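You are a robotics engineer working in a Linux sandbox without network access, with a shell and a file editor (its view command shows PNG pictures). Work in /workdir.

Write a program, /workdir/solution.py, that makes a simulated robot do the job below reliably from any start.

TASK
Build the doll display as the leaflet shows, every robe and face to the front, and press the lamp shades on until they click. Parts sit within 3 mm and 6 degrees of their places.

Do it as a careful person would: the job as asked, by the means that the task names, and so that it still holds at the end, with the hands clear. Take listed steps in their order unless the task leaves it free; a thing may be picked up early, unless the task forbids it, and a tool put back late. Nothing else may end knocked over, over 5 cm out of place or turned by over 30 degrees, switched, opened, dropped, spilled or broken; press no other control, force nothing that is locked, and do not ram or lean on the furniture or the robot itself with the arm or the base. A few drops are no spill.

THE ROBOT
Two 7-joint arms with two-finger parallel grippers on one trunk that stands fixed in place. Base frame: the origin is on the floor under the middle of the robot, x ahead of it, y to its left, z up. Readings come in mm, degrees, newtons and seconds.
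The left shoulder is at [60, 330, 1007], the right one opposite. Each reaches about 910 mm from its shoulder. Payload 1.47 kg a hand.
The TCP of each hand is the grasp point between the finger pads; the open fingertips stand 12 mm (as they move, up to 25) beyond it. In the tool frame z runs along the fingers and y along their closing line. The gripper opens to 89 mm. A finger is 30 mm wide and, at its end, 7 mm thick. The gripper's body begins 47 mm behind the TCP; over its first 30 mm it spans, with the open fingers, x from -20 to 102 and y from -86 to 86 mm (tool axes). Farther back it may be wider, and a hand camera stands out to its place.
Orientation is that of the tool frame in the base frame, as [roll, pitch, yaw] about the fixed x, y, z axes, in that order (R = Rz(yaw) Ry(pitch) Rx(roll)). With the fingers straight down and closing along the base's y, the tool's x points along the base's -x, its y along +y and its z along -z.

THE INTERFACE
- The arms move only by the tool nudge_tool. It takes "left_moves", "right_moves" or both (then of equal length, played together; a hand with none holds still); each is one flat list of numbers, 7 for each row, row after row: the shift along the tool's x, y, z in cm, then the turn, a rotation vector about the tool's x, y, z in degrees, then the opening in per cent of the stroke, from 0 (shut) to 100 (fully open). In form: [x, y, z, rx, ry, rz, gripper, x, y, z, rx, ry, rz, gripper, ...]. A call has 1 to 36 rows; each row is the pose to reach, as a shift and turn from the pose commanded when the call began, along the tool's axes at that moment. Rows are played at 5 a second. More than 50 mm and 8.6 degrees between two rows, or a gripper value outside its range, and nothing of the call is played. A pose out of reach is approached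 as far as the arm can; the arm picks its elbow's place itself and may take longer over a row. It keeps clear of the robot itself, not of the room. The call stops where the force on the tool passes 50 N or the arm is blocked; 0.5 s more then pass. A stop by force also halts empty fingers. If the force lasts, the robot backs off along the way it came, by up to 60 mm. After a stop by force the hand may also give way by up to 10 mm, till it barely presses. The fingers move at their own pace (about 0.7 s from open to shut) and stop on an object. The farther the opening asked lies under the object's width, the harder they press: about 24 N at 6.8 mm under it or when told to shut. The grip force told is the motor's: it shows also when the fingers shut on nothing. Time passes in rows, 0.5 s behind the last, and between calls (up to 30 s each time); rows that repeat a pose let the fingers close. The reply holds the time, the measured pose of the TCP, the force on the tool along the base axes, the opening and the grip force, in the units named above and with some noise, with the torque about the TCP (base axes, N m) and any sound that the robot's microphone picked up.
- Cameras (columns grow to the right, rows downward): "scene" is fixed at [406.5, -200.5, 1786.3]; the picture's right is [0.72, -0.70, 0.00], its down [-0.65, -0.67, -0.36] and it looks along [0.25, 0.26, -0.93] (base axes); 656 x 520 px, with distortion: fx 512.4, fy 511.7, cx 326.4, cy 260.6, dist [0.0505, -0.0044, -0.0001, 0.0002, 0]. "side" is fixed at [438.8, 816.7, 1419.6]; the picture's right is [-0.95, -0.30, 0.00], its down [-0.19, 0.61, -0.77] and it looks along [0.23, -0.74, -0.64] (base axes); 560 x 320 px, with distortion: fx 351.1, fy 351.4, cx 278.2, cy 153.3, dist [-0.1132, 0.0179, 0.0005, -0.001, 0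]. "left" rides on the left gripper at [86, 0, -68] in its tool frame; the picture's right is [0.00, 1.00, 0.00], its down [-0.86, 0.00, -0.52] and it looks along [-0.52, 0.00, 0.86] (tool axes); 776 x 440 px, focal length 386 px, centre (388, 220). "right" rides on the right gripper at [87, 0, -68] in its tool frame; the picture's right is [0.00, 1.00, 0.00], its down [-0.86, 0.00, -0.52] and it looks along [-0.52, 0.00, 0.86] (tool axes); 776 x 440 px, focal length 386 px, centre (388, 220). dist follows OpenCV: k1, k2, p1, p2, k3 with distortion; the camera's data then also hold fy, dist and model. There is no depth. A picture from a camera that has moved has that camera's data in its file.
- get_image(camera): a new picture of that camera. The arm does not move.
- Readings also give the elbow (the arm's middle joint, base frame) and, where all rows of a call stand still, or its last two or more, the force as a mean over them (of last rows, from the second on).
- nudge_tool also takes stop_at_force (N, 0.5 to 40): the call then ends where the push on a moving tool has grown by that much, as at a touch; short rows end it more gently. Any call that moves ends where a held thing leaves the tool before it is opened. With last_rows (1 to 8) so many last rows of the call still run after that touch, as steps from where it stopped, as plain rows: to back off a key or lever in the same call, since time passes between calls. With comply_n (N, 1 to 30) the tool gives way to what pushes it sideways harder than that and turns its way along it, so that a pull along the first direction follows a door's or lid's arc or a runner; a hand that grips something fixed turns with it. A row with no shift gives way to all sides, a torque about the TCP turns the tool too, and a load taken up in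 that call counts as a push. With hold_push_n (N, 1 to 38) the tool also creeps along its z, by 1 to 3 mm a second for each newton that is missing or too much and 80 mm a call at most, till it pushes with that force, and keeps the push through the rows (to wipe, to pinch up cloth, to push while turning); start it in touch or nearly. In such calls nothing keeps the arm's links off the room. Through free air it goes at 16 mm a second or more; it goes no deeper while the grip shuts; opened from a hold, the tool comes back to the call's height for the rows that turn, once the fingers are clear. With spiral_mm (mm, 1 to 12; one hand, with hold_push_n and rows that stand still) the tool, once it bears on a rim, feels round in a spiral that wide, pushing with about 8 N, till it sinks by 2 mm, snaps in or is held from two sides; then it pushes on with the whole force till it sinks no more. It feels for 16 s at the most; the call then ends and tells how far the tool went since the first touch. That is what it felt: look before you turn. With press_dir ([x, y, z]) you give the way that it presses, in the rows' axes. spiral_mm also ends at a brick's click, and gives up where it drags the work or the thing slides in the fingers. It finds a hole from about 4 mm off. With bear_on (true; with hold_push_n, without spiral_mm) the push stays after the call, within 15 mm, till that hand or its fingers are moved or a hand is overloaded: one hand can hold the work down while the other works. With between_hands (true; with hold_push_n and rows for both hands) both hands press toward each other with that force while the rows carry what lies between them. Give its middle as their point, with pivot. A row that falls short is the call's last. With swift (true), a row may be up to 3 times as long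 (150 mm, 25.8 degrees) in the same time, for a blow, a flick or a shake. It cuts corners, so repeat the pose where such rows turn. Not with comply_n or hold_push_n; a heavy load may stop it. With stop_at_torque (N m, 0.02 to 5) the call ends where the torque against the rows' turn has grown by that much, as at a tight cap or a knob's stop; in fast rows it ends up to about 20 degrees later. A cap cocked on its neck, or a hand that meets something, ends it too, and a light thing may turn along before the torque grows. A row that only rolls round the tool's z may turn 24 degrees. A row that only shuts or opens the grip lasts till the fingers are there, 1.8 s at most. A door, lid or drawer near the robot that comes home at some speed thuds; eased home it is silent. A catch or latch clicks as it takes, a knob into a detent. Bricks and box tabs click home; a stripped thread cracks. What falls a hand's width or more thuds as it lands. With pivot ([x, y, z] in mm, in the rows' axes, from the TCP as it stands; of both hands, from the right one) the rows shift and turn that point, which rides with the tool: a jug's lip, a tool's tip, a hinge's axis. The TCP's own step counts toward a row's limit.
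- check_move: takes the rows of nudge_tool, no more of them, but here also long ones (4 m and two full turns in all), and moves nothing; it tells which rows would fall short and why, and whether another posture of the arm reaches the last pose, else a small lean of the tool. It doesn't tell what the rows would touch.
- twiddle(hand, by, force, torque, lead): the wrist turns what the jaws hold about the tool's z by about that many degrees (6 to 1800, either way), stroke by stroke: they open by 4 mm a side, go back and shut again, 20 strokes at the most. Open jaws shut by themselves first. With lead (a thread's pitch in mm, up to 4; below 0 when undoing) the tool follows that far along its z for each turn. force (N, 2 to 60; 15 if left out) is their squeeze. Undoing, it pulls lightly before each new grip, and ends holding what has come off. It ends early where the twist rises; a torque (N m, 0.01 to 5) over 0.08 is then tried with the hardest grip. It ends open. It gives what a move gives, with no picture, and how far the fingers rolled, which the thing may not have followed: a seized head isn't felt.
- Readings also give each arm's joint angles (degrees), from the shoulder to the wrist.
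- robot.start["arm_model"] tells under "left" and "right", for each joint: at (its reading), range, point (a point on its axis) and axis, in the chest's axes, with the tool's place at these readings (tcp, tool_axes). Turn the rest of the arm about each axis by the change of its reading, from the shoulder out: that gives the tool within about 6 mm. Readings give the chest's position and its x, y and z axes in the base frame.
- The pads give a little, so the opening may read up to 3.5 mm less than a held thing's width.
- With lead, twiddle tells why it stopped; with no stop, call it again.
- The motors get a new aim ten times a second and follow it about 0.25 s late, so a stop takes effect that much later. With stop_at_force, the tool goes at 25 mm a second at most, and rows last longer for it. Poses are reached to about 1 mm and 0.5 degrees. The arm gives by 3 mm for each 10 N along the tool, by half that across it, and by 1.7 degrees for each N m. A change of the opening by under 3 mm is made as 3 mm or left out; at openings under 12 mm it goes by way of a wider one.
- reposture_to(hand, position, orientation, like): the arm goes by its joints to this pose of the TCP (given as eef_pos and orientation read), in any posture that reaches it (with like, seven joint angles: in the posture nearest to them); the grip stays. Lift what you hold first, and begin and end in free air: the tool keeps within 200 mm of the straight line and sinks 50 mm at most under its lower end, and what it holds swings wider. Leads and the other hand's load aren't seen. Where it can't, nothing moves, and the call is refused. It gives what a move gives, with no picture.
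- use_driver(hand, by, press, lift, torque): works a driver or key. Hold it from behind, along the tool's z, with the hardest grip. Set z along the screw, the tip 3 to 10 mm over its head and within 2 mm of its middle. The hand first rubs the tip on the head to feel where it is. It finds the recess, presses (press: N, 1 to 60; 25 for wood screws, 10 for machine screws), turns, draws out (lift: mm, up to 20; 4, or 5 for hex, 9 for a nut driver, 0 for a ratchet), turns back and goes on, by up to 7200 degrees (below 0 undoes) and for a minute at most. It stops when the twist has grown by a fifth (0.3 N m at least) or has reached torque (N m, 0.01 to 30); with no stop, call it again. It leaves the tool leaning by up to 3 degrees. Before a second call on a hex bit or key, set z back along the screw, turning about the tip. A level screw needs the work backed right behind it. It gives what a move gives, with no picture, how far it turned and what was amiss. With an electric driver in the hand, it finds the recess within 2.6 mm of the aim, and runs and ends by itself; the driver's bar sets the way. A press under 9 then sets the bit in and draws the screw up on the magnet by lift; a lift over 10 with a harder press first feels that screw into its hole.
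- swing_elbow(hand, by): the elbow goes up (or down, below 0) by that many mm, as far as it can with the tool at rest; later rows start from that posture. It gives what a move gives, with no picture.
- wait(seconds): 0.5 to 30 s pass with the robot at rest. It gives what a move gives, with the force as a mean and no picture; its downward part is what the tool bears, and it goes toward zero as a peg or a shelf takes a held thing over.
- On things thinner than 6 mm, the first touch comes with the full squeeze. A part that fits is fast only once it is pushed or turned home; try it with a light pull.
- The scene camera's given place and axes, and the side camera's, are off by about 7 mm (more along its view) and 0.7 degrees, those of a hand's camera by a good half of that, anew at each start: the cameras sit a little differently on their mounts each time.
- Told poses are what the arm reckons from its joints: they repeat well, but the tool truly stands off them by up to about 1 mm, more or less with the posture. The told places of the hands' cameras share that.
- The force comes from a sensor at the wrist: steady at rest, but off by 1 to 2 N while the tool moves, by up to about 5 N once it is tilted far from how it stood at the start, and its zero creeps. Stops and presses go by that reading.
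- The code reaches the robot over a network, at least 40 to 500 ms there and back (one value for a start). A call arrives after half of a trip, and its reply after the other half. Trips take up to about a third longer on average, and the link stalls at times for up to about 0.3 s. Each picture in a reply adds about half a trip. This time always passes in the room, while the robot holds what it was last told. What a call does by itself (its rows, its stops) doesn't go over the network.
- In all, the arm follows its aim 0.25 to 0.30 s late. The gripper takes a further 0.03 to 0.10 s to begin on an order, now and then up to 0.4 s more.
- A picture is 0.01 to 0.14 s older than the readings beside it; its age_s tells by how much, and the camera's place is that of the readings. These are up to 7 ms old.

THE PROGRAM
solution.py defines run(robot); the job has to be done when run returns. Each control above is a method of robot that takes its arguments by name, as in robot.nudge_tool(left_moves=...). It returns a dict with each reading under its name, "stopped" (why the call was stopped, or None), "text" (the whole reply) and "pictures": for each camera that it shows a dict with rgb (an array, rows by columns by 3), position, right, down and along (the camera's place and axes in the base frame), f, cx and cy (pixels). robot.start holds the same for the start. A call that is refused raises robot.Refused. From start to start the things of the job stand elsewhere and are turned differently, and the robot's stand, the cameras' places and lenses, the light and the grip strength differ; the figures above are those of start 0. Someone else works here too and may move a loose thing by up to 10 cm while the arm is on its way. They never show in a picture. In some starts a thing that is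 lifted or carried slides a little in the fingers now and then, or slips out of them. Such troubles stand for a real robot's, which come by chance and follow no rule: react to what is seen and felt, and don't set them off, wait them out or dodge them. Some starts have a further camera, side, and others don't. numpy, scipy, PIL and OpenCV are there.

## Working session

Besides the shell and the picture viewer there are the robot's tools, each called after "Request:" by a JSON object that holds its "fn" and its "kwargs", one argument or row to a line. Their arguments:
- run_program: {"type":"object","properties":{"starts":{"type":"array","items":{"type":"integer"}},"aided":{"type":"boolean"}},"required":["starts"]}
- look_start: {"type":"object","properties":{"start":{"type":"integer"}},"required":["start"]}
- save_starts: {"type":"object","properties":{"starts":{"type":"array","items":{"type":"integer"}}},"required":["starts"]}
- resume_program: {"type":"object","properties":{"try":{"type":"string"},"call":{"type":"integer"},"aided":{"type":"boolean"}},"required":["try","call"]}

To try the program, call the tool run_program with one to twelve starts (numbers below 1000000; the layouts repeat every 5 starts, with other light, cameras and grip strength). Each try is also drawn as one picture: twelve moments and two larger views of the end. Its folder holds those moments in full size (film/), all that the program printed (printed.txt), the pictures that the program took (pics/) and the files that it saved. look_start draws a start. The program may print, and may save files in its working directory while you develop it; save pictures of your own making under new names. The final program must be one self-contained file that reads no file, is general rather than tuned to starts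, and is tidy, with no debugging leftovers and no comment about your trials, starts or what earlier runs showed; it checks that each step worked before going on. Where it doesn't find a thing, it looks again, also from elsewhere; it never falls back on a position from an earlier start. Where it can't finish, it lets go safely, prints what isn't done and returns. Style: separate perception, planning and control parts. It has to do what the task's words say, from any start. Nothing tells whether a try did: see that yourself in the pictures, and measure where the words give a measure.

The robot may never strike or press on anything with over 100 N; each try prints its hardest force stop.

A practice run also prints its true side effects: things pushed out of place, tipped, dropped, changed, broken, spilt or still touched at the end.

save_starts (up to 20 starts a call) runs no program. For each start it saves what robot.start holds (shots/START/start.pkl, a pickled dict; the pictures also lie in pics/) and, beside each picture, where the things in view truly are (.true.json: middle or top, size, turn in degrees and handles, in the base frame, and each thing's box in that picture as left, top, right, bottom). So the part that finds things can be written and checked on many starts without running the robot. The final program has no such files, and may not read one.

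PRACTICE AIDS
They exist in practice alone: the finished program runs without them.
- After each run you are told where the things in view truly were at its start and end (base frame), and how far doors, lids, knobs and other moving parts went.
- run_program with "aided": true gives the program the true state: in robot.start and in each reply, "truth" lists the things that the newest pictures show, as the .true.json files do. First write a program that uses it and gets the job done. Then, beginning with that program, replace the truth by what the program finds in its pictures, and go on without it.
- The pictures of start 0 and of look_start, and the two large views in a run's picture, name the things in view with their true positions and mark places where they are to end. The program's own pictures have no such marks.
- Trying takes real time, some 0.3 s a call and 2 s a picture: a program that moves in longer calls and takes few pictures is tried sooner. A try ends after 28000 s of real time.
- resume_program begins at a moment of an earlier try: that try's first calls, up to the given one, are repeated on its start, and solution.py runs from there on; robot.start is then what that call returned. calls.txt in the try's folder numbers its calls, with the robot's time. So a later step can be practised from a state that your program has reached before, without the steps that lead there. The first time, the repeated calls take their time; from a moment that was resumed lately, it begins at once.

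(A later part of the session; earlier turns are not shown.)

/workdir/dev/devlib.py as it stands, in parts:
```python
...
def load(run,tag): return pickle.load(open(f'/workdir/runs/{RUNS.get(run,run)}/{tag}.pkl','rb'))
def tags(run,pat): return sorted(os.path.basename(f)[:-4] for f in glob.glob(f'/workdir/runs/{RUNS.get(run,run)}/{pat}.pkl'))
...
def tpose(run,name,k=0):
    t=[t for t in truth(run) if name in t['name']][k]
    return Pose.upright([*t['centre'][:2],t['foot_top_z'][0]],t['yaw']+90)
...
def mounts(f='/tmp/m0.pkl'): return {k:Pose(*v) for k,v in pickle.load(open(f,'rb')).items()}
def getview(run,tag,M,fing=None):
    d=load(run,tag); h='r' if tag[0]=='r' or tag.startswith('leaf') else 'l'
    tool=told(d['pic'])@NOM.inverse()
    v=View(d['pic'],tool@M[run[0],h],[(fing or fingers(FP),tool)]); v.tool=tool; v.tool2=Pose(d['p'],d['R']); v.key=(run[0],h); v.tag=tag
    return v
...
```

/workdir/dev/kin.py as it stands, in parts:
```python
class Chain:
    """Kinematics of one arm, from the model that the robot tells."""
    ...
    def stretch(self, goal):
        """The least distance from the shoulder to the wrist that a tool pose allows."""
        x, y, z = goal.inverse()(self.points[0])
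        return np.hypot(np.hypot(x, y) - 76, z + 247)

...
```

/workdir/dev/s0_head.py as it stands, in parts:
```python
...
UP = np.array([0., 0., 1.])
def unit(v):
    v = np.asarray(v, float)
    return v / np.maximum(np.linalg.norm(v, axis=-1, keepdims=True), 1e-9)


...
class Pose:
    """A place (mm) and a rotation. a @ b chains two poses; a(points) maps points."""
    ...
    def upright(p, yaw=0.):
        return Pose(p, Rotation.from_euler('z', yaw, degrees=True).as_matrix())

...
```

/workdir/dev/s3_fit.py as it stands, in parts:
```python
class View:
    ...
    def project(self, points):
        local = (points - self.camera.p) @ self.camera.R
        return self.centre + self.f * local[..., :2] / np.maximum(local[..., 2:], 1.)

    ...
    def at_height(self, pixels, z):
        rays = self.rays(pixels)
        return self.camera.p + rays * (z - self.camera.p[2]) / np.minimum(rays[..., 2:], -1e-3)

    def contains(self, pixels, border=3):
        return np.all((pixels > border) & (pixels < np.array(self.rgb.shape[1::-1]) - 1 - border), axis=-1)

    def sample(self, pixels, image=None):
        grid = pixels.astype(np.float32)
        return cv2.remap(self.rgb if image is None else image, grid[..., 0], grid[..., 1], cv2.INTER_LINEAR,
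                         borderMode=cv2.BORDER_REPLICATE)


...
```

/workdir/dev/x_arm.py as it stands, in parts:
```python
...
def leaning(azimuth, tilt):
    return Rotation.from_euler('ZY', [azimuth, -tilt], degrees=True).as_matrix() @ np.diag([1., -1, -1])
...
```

View /tmp/a.png

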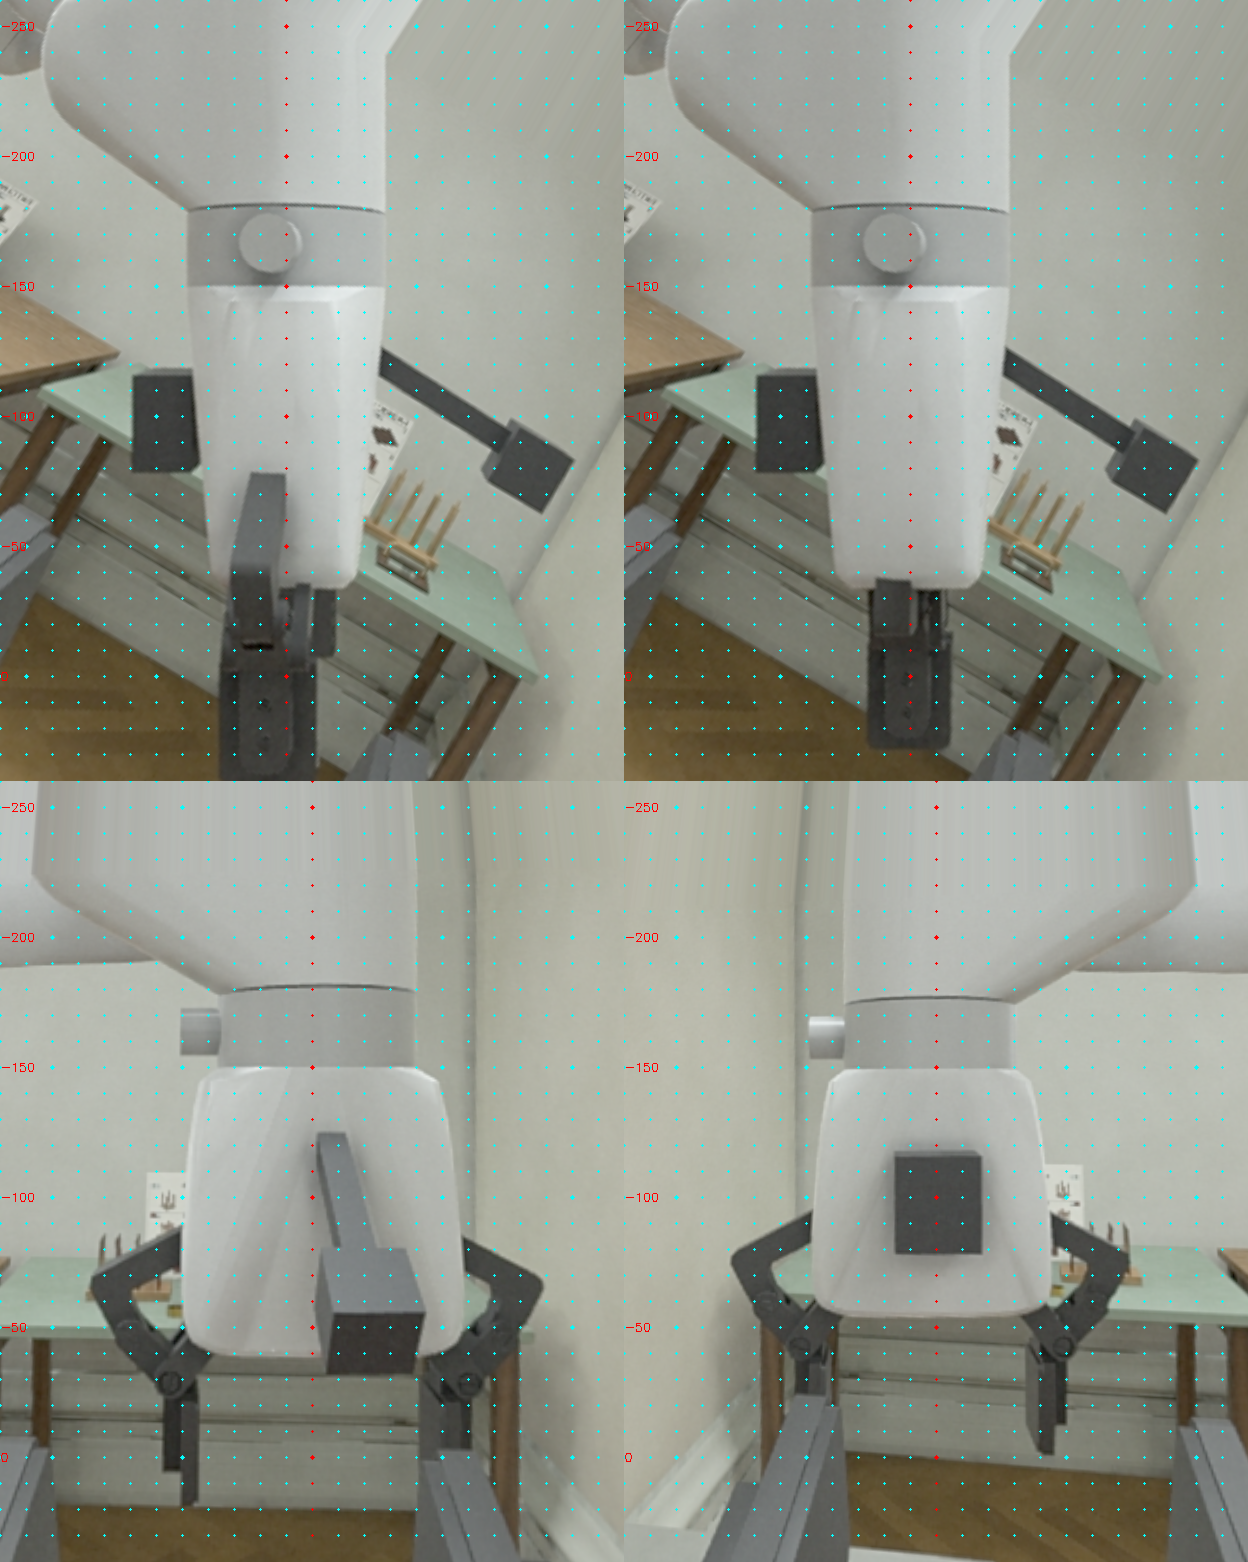

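```bash
cd /workdir; python3 - <<'E'
import cv2,numpy as np
ims=[]
for f,x0 in (('008_start0/bare_side1',60),('008_start0/hand_o0',250)):
    im=cv2.imread(f'runs/{f}.png')[265:,x0:x0+260]
    ims.append(cv2.resize((255*(im/255)**.5).astype(np.uint8),None,fx=3,fy=3,interpolation=cv2.INTER_CUBIC))
im=cv2.imread('runs/008_start0/stem_own.png')[265:,250:510]; ims.append(cv2.resize((255*(im/255)**.5).astype(np.uint8),None,fx=3,fy=3,interpolation=cv2.INTER_CUBIC))
im=cv2.imread('runs/008_start0/hand_o60.png')[265:,100:360]; ims.append(cv2.resize((255*(im/255)**.5).astype(np.uint8),None,fx=3,fy=3,interpolation=cv2.INTER_CUBIC))
cv2.imwrite('/tmp/a.png',np.vstack([np.hstack(ims[:2]),np.hstack(ims[2:])]))
E
python3 dev/t4.py cam 0.4 0.02 | cut -c1-400
```

```text
[0.89 0.3 ]
dais h=19.08(0.83) L=79.90(0.03) W=149.95(0.04) fr=3.02(0.11) frt=3.11(0.07) fh=11.14(0.18) fc=4.00(2.00) fx=-46.91(0.06) fy=60.01(0.10) br=4.89(0.03) brt=4.07(0.14) bh=10.96(0.23) bc=2.52(0.38) bx=25.93(0.04) by=75.04(0.04) m0=-76.09(0.03) m1=-11.76(0.02) my=95.24(0.03) mt=0.39(0.04) sx=68.03(0.02) sw=3.07(0.01) sp=90.03(0.07) sl=43.19(0.05) qx=-45.99(0.03) qy=122.01(0.04) qw=13.45(0.02)
step h=39.37(0.09) L=27.59(0.01) W=134.70(0.05) fr=2.34(0.10) frt=1.53(0.82) fh=13.49(1.35) fc=1.66(1.37) fx=0.10(0.14) fy=42.06(0.13) hr=4.50(0.04) hx=0.09(0.06) hy=110.02(0.07)
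fing px=15.78(0.45) pz=12.27(0.41) pr=2.59(1.31) t1=0.62(0.20) bx=15.80(0.43) bz=12.27(0.40) br=2.70(1.15) t2=7.09(0.36) cx=8.49(1.12) cz=4.95(1.38) cr=3.03(1.79) t3=13.47(0.84) w=1.68(0.76)
0 l dm [-0.5  -0.23 -1.11  0.22  0.19 -0.15] bias [0.03] view mean [ 0.03 -0.04 -0.01 -0.    0.    0.  ] sd [0.11 0.1  0.12 0.01 0.01 0.01]
0 r dm [ 1.9   0.32 -0.98  0.18 -0.8   0.26] bias [0.01] view mean [-0.04  0.05  0.01  0.    0.    0.  ] sd [0.06 0.08 0.14 0.01 0.01 0.01]
  dais [ 0.86  0.44  0.22 -0.   -0.03 -0.43] step [ 1.1   0.09 -0.2   0.02 -0.19 -0.02]
1 l dm [ 0.15 -1.   -0.39 -0.24 -0.1  -0.07] bias [0.02] view mean [ 0.05 -0.06 -0.03  0.    0.    0.  ] sd [0.21 0.11 0.13 0.02 0.02 0.01]
1 r dm [-0.26 -0.02 -1.8   0.01  0.02 -0.24] bias [-0.04] view mean [-0.05  0.06  0.03  0.   -0.    0.  ] sd [0.18 0.15 0.15 0.01 0.01 0.01]
  dais [-0.72  1.1   0.03 -0.04  0.05  0.46] step [-0.39  0.68 -0.07 -0.05 -0.06 -0.05]
2 l dm [ 0.73 -0.31 -0.53 -0.12 -0.43 -0.06] bias [-0.04] view mean [ 0.03  0.08 -0.01 -0.    0.01  0.  ] sd [0.17 0.25 0.17 0.02 0.02 0.02]
2 r dm [ 0.04 -1.36 -1.38 -0.24  0.03 -0.15] bias [0.02] view mean [-0.04 -0.08  0.01 -0.    0.    0.  ] sd [0.19 0.22 0.12 0.02 0.01 0.02]
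  dais [ 0.29  0.94  0.81  0.02 -0.1  -0.2 ] step [ 0.97  0.63  0.45  0.03 -0.26  0.05]
3 l dm [ 0.82 -0.43  0.06 -0.   -0.42 -0.11] bias [0.02] view mean [ 0.02 -0.07 -0.03 -0.    0.01  0.  ] sd [0.15 0.17 0.15 0.02 0.02 0.01]
3 r dm [-0.33 -0.47 -1.7   0.    0.   -0.22] bias [-0.03] view mean [-0.02  0.07  0.03  0.   -0.    0.  ] sd [0.14 0.19 0.19 0.02 0.01 0.01]
  dais [ 0.54 -0.88  0.   -0.01 -0.04 -0.44] step [ 0.79 -0.43 -0.38 -0.06 -0.17 -0.06]
4 l dm [ 0.71 -0.19 -0.51  0.04 -0.25  0.02] bias [0.04] view mean [ 0.07 -0.07 -0.03 -0.   -0.    0.  ] sd [0.2  0.15 0.13 0.02 0.02 0.01]
4 r dm [-0.7  -0.44 -0.92 -0.11  0.28 -0.06] bias [-0.01] view mean [-0.06  0.06  0.03  0.    0.    0.  ] sd [0.18 0.19 0.15 0.02 0.01 0.02]
  dais [-0.3   1.19  0.01  0.02 -0.    0.03] step [-0.94  1.7  -0.43 -0.02 -0.08 -0.28]
['0.84/0.50', '0.89/0.29', '0.70/0.41', '0.51/0.33', '0.58/0.45', '0.48/0.56', '0.60/0.53', '0.67/0.50', '0.64/0.47', '0.80/0.26']
```

View /tmp/a.png

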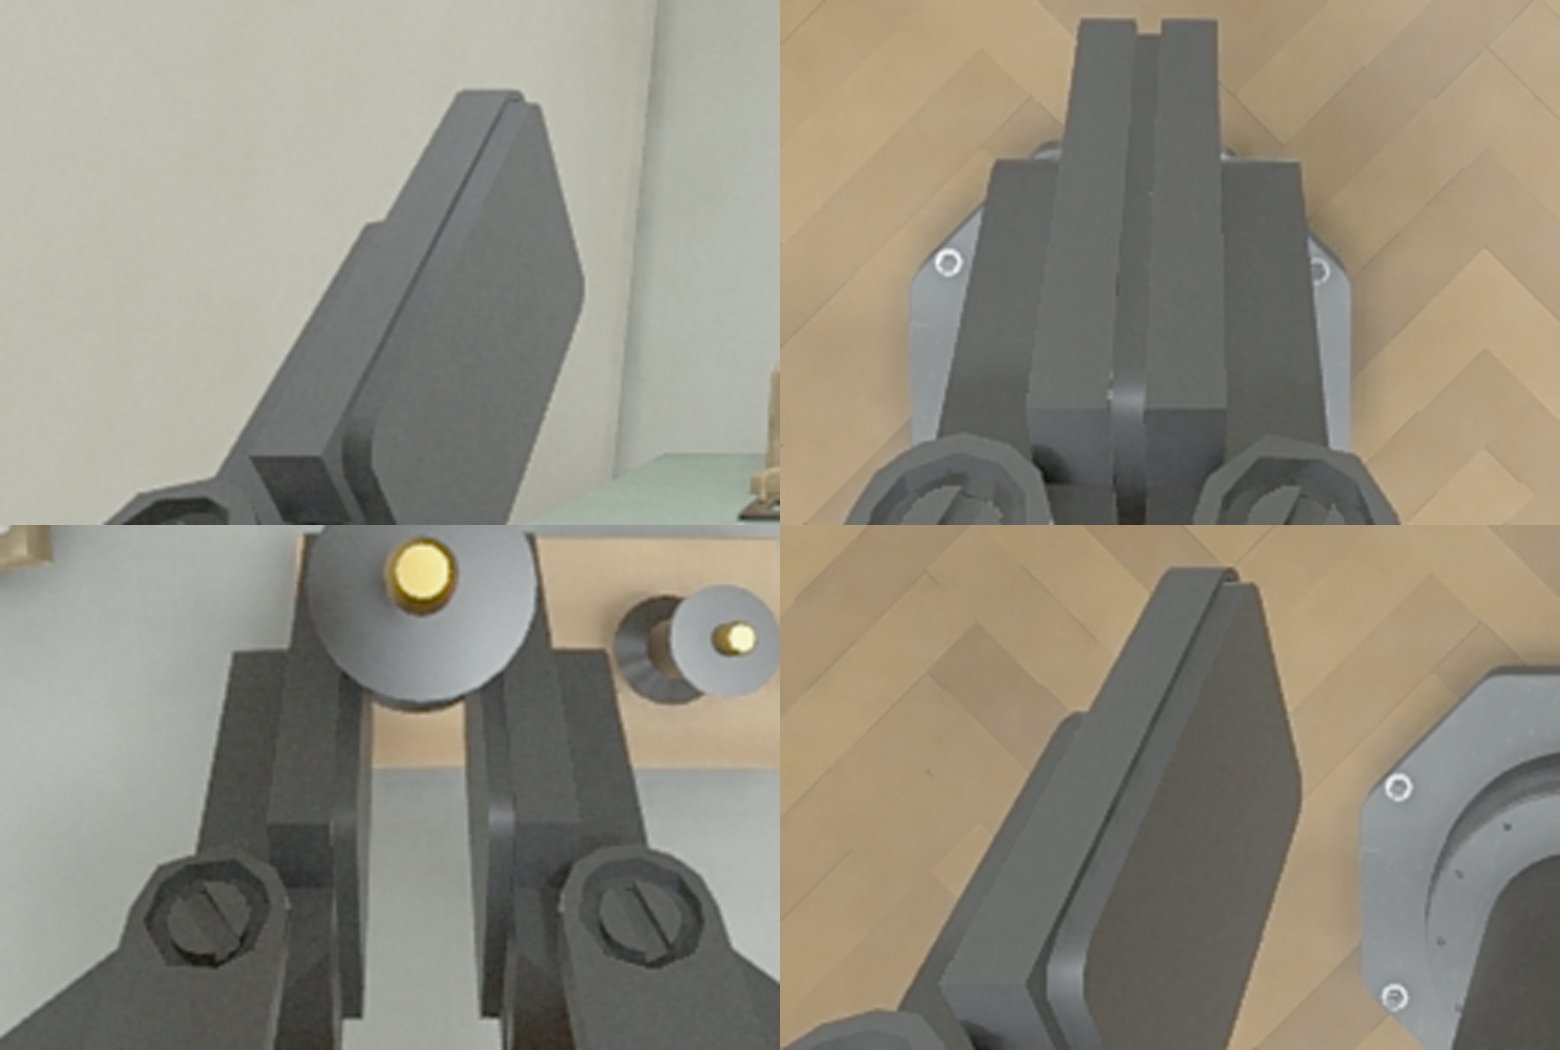

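```bash
cd /workdir
cat > dev/t6.py <<'E'
import pickle,time,json
for f in ('s0_head','kin','x_arm'): exec(open(f'/workdir/dev/{f}.py').read())
np.set_printoptions(precision=0,suppress=True,linewidth=200)
for s in (0,1,2,3,4,5,6):
    st=pickle.load(open(f'/workdir/shots/{s}/start.pkl','rb')); T=json.load(open(f'/workdir/shots/{s}/pics/000_scene.true.json'))['things']
    C={h:Chain(st,h) for h in('left','right')}
    def P(t): return Pose.upright([*t['centre'][:2],t['foot_top_z'][0]],t['yaw']+90)
    D=P(T[0]); print('start',s,st['chest position'],D.p,round(D.yaw))
    taus=np.array([20,30,40,50,60,70])
    def G(az,t,z,e=0): R=leaning(az,t); return Pose(np.array([0,0,z])-R@[e,0,8],R)
    for t in T:
        if 'leaf' in t['name']: print('  rack',P(t).p,round(P(t).yaw),*[np.array([C['left'].stretch(P(t)@G(az,a,145,8)) for a in taus]) for az in(0,180)])
    for y in(90,0,-90): print('  slot',y,*[np.array([C[h].stretch(D@Pose([68,y,7])@G(0,a,145,8)) for a in taus]) for h in C])
    print('  step',*[np.array([C[h].stretch(D@Pose([26,0,19])@G(az,a,25)) for a in taus]) for h,az in(('left',-90),('right',90))])
E
python3 dev/t6.py
```

```text
start 0 [0.3, -0.2, 1007.1] [715.  64. 740.] -2
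  rack [724. 365. 746.] 88 [600. 600. 601. 604. 609. 615.] [617. 624. 632. 641. 649. 658.]
  rack [723. 320. 746.] 88 [604. 607. 611. 617. 623. 630.] [608. 613. 618. 625. 632. 640.]
  rack [722. 267. 746.] 88 [614. 620. 627. 635. 643. 651.] [602. 604. 606. 610. 615. 622.]
  slot 90 [591. 554. 523. 502. 490. 489.] [730. 699. 674. 654. 641. 634.]
  slot 0 [617. 581. 552. 530. 518. 513.] [676. 644. 617. 596. 583. 576.]
  slot -90 [654. 619. 591. 570. 556. 550.] [631. 596. 568. 546. 533. 527.]
  step [631. 624. 619. 618. 621. 627.] [668. 652. 640. 633. 629. 631.]
start 1 [-0.0, 0.0, 1007.1] [729.  48. 740.] 2
  rack [702. 354. 746.] 94 [590. 595. 601. 608. 616. 624.] [584. 586. 590. 595. 601. 608.]
  rack [705. 309. 746.] 94 [600. 607. 616. 625. 635. 644.] [580. 579. 580. 583. 587. 593.]
  rack [709. 256. 746.] 94 [615. 626. 637. 649. 660. 671.] [579. 575. 573. 574. 576. 580.]
  slot 90 [604. 567. 537. 516. 503. 500.] [726. 693. 666. 646. 632. 625.]
  slot 0 [637. 602. 573. 552. 539. 533.] [679. 645. 617. 596. 583. 576.]
  slot -90 [680. 647. 619. 599. 585. 578.] [642. 606. 576. 555. 542. 537.]
  step [643. 632. 625. 621. 622. 626.] [681. 668. 659. 654. 653. 656.]
start 2 [0.2, 0.0, 1007.1] [735.  65. 740.] -1
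  rack [724. 360. 746.] 89 [602. 603. 606. 609. 615. 621.] [614. 620. 627. 635. 643. 652.]
  rack [723. 315. 746.] 89 [607. 611. 616. 622. 629. 636.] [606. 610. 614. 620. 626. 634.]
  rack [723. 262. 746.] 89 [618. 625. 633. 641. 650. 659.] [602. 602. 603. 606. 611. 617.]
  slot 90 [609. 572. 541. 520. 508. 506.] [745. 714. 688. 668. 654. 647.]
  slot 0 [636. 600. 570. 549. 536. 531.] [694. 661. 633. 613. 599. 592.]
  slot -90 [672. 638. 610. 588. 575. 569.] [650. 615. 587. 565. 552. 546.]
  step [649. 641. 636. 635. 637. 643.] [689. 673. 662. 655. 652. 654.]
start 3 [-0.1, -0.1, 1006.9] [726.  59. 740.] -2
  rack [755. 364. 746.] 77 [612. 604. 598. 595. 595. 597.] [665. 680. 694. 708. 721. 733.]
  rack [745. 320. 746.] 77 [607. 602. 599. 598. 599. 603.] [649. 661. 673. 685. 697. 708.]
  rack [734. 269. 746.] 77 [607. 605. 604. 606. 609. 614.] [633. 643. 652. 662. 672. 682.]
  slot 90 [604. 566. 536. 514. 503. 501.] [736. 705. 679. 660. 646. 639.]
  slot 0 [630. 594. 564. 543. 530. 525.] [683. 651. 623. 603. 589. 582.]
  slot -90 [666. 632. 603. 582. 569. 563.] [639. 604. 575. 554. 541. 535.]
  step [644. 636. 631. 630. 633. 639.] [677. 661. 649. 642. 639. 640.]
start 4 [0.0, -0.0, 1007.0] [732.  63. 740.] 5
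  rack [723. 369. 746.] 91 [604. 606. 609. 613. 619. 626.] [612. 617. 623. 630. 638. 646.]
  rack [724. 324. 746.] 91 [610. 615. 621. 627. 635. 642.] [605. 607. 611. 616. 622. 629.]
  rack [726. 271. 746.] 91 [622. 630. 639. 648. 657. 666.] [602. 601. 602. 604. 608. 614.]
  slot 90 [598. 562. 532. 511. 498. 494.] [732. 699. 672. 651. 638. 631.]
  slot 0 [635. 600. 572. 550. 537. 531.] [689. 655. 626. 605. 591. 585.]
  slot -90 [680. 647. 620. 600. 586. 579.] [655. 618. 589. 567. 555. 550.]
  step [637. 625. 617. 613. 613. 616.] [694. 683. 675. 670. 670. 673.]
start 5 [0.1, 0.0, 1007.0] [715.  64. 740.] -2
  rack [724. 365. 746.] 88 [600. 600. 601. 605. 609. 615.] [617. 624. 632. 641. 649. 658.]
  rack [723. 320. 746.] 88 [605. 608. 612. 617. 623. 630.] [609. 613. 619. 625. 632. 640.]
  rack [722. 267. 746.] 88 [614. 620. 627. 635. 643. 652.] [603. 604. 606. 610. 616. 622.]
  slot 90 [592. 554. 524. 502. 491. 489.] [730. 699. 674. 654. 641. 634.]
  slot 0 [618. 582. 552. 530. 518. 513.] [677. 644. 617. 596. 583. 576.]
  slot -90 [654. 620. 591. 570. 557. 550.] [631. 596. 568. 546. 533. 527.]
  step [632. 624. 619. 619. 621. 627.] [668. 652. 640. 633. 629. 631.]
start 6 [0.1, 0.1, 1007.0] [729.  48. 740.] 2
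  rack [702. 354. 746.] 94 [590. 595. 601. 608. 616. 624.] [583. 586. 590. 595. 601. 608.]
  rack [705. 309. 746.] 94 [599. 607. 616. 625. 635. 644.] [579. 579. 580. 583. 587. 593.]
  rack [709. 256. 746.] 94 [615. 626. 637. 649. 660. 671.] [579. 575. 573. 574. 576. 580.]
  slot 90 [604. 567. 537. 515. 503. 500.] [725. 693. 666. 646. 632. 625.]
  slot 0 [637. 602. 573. 552. 539. 533.] [679. 645. 617. 596. 582. 576.]
  slot -90 [680. 647. 619. 599. 585. 578.] [642. 606. 576. 555. 542. 537.]
  step [643. 632. 625. 621. 622. 626.] [681. 668. 659. 654. 653. 655.]
```

```bash
cd /workdir; cat > dev/t11.py <<'E'
exec(open('/workdir/dev/devlib.py').read())
M=mounts('/workdir/dev/m_cam.pkl')
def grey(v):
    px=np.dstack(np.meshgrid(np.arange(4,776,8),np.arange(4,300,8))).reshape(-1,2); w=v.at_height(px,740)
    c=v.rgb[px[:,1],px[:,0]]; ok=(w[:,0]>500)&(w[:,0]<900)&(abs(w[:,1])<600)&(np.ptp(c,axis=1)<.25*c.max(1))&(c.max(1)>70)
    return np.median(c[ok],0),ok.sum()
for run in '01234':
    print(run,*[f"{t}{grey(getview(run,t,M))[0].round()}" for t in ('rs0','rs1','rd0','rh0','rp0','ls0','ld0','lt0')])
def feat(n):
    l=np.log(np.maximum(n,.02)); return np.stack([l[...,0]-l[...,1],l[...,2]-l[...,1],np.log(n.max(-1)+1e-3)],-1)
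S={}
def add(k,v,pose,pts,nrm):
    w=pose(pts); px=v.project(w); ok=v.contains(px)&(np.sum(nrm@pose.R.T*unit(v.camera.p-w),-1)>.35)&(px[:,1]<290)
    if ok.any(): S.setdefault(k,[]).append(v.sample(px[ok][None])[0]/v.grey)
rg=np.random.default_rng(0)
def rnd(lo,hi,n=60): return rg.uniform(lo,hi,(n,len(lo)))
def dirs(a,e): a,e=np.radians(a),np.radians(e); return np.c_[-np.cos(e)*np.cos(a),-np.cos(e)*np.sin(a),np.sin(e)]
for run in '01234':
    for t in tags(run,'[lr][sdhbplt]?'):
        v=getview(run,t,M); v.grey=grey(v)[0]; U=np.tile(UP,(60,1))
        add('dais',v,tpose(run,'dais'),rnd([-5,-60,19],[60,60,19]),U); add('mat',v,tpose(run,'dais'),rnd([-35,-90,19],[-15,90,19]),U)
        add('step',v,tpose(run,'step'),rnd([-25,-100,39],[25,100,39]),U)
        for s in(-1,1): add('leaf',v,tpose(run,'leaf',0 if s<0 else 2),rnd([3*s,-30,60],[3*s,30,120]),U[:,::-1]*s)
        if t[0]=='l': continue
        for n,R,h in(('blue',26,47),('purple',26,47),('pink',22,40),('yellow',22,40),('green',22,40)):
            d=dirs(*rnd([70,10],[290,60]).T); add(n,v,tpose(run,n),d*[R,R,.75*h]+[0,0,h/4],d)
            d=dirs(*rnd([-8,60],[8,75]).T); add('collar',v,tpose(run,n),d*[R,R,.75*h]+[0,0,h/4],d)
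        d=dirs(*rnd([-40,0],[40,30]).T); add('face',v,tpose(run,'hat'),d*12.5+[0,0,26.5],d)
        d=dirs(*rnd([90,10],[270,60]).T); add('hair',v,tpose(run,'hat'),d*12.5+[0,0,26.5],d)
        add('crown',v,tpose(run,'crown'),rnd([-5,-5,50],[5,5,50]),U)
        add('wood',v,tpose(run,'bare',2),rnd([-25,-50,14],[-18,50,14]),U)
        add('table',v,Pose(),rnd([500,-600,740],[880,-470,740]),U)
        if run=='0':
            d=dirs(*rnd([0,15],[360,40]).T); add('shade',v,Pose([679,-351,740]),d*[17.5,17.5,24]+[0,0,16],d)
for k,a in S.items():
    a=np.concatenate(a); f=feat(a); print(k.ljust(7),len(a),np.median(a,0),*[np.percentile(f[:,i],[10,30,50,70,90]) for i in range(3)])
E
python3 dev/t11.py
```

```text
0 rs0[142. 149. 142.] rs1[145. 152. 145.] rd0[126. 133. 126.] rh0[136. 143. 136.] rp0[154. 162. 155.] ls0[128. 134. 124.] ld0[136. 142. 132.] lt0[118. 123. 115.]
1 rs0[148. 149. 135.] rs1[157. 159. 144.] rd0[139. 140. 127.] rh0[163. 164. 149.] rp0[153. 155. 141.] ls0[142. 141. 127.] ld0[145. 144. 129.] lt0[142. 141. 127.]
2 rs0[134. 136. 127.] rs1[135. 138. 128.] rd0[136. 138. 128.] rh0[132. 134. 125.] rp0[145. 148. 138.] ls0[149. 151. 141.] ld0[155. 157. 146.] lt0[156. 158. 148.]
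3 rs0[161. 166. 159.] rs1[159. 164. 157.] rd0[149. 154. 147.] rh0[151. 156. 149.] rp0[167. 173. 165.] ls0[140. 139. 128.] ld0[141. 139. 128.] lt0[165. 163. 151.]
4 rs0[139. 139. 123.] rs1[143. 143. 126.] rd0[132. 132. 116.] rh0[152. 152. 134.] rp0[155. 155. 137.] ls0[135. 135. 119.] ld0[147. 147. 130.] lt0[154. 153. 136.]
dais    5843 [0.38 0.36 0.35] [0.01 0.03 0.05 0.06 0.08] [-0.04 -0.02 -0.    0.02  0.05] [-1.12 -1.04 -0.97 -0.9  -0.68]
mat     5515 [1.1  0.37 0.39] [0.7  1.   1.07 1.14 1.24] [0.02 0.03 0.04 0.05 0.07] [0.04 0.07 0.09 0.11 0.15]
step    1909 [1.28 0.43 0.45] [0.53 0.85 1.07 1.19 1.3 ] [-0.02  0.02  0.04  0.05  0.07] [0.17 0.22 0.25 0.28 0.34]
leaf    1169 [0.74 0.5  0.17] [0.19 0.3  0.35 0.39 0.48] [-1.48 -1.24 -1.12 -0.98 -0.27] [-1.06 -0.37 -0.29 -0.25 -0.2 ]
blue    863 [0.25 0.35 0.65] [-0.49 -0.42 -0.32 -0.16 -0.02] [0.08 0.29 0.59 0.71 0.77] [-0.72 -0.53 -0.43 -0.31  0.06]
collar  6866 [1.58 1.54 1.57] [0.01 0.02 0.03 0.05 0.15] [0.01 0.01 0.02 0.03 0.04] [0.39 0.44 0.47 0.49 0.54]
pink    873 [1.24 0.74 0.87] [0.46 0.5  0.52 0.54 0.66] [0.11 0.17 0.18 0.19 0.21] [-0.06  0.11  0.22  0.29  0.36]
wood    2792 [1.05 0.8  0.57] [0.24 0.25 0.27 0.28 0.29] [-0.37 -0.34 -0.33 -0.32 -0.29] [-0.04  0.01  0.05  0.08  0.15]
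purple  481 [0.54 0.34 0.78] [0.13 0.28 0.43 0.49 0.53] [0.23 0.49 0.81 0.9  0.94] [-0.51 -0.34 -0.25 -0.16  0.04]
yellow  529 [1.12 0.89 0.17] [0.19 0.24 0.25 0.27 0.31] [-1.89 -1.74 -1.63 -1.39 -0.73] [-0.18 -0.    0.12  0.2   0.27]
face    1499 [1.42 1.37 1.36] [0.02 0.03 0.04 0.04 0.06] [-0.03 -0.01 -0.    0.01  0.02] [0.12 0.27 0.35 0.4  0.45]
hair    1233 [0.28 0.24 0.22] [0.07 0.12 0.16 0.21 0.25] [-0.29 -0.2  -0.13 -0.08 -0.01] [-1.48 -1.36 -1.25 -1.09 -0.76]
crown   2208 [1.33 1.04 0.43] [0.03 0.23 0.24 0.28 0.29] [-0.98 -0.93 -0.89 -0.84 -0.35] [0.03 0.08 0.28 0.35 0.55]
shade   185 [1.37 1.3  1.22] [0.04 0.05 0.06 0.06 0.07] [-0.07 -0.06 -0.05 -0.04 -0.03] [0.14 0.24 0.32 0.38 0.43]
green   416 [0.29 0.6  0.4 ] [-0.84 -0.78 -0.7  -0.43 -0.1 ] [-0.46 -0.42 -0.39 -0.34 -0.18] [-0.79 -0.62 -0.5  -0.41 -0.07]
table   677 [1.03 1.03 1.03] [-0.01 -0.    0.    0.02  0.31] [-0.54 -0.02 -0.    0.    0.01] [-0.32 -0.01  0.04  0.06  0.1 ]
```

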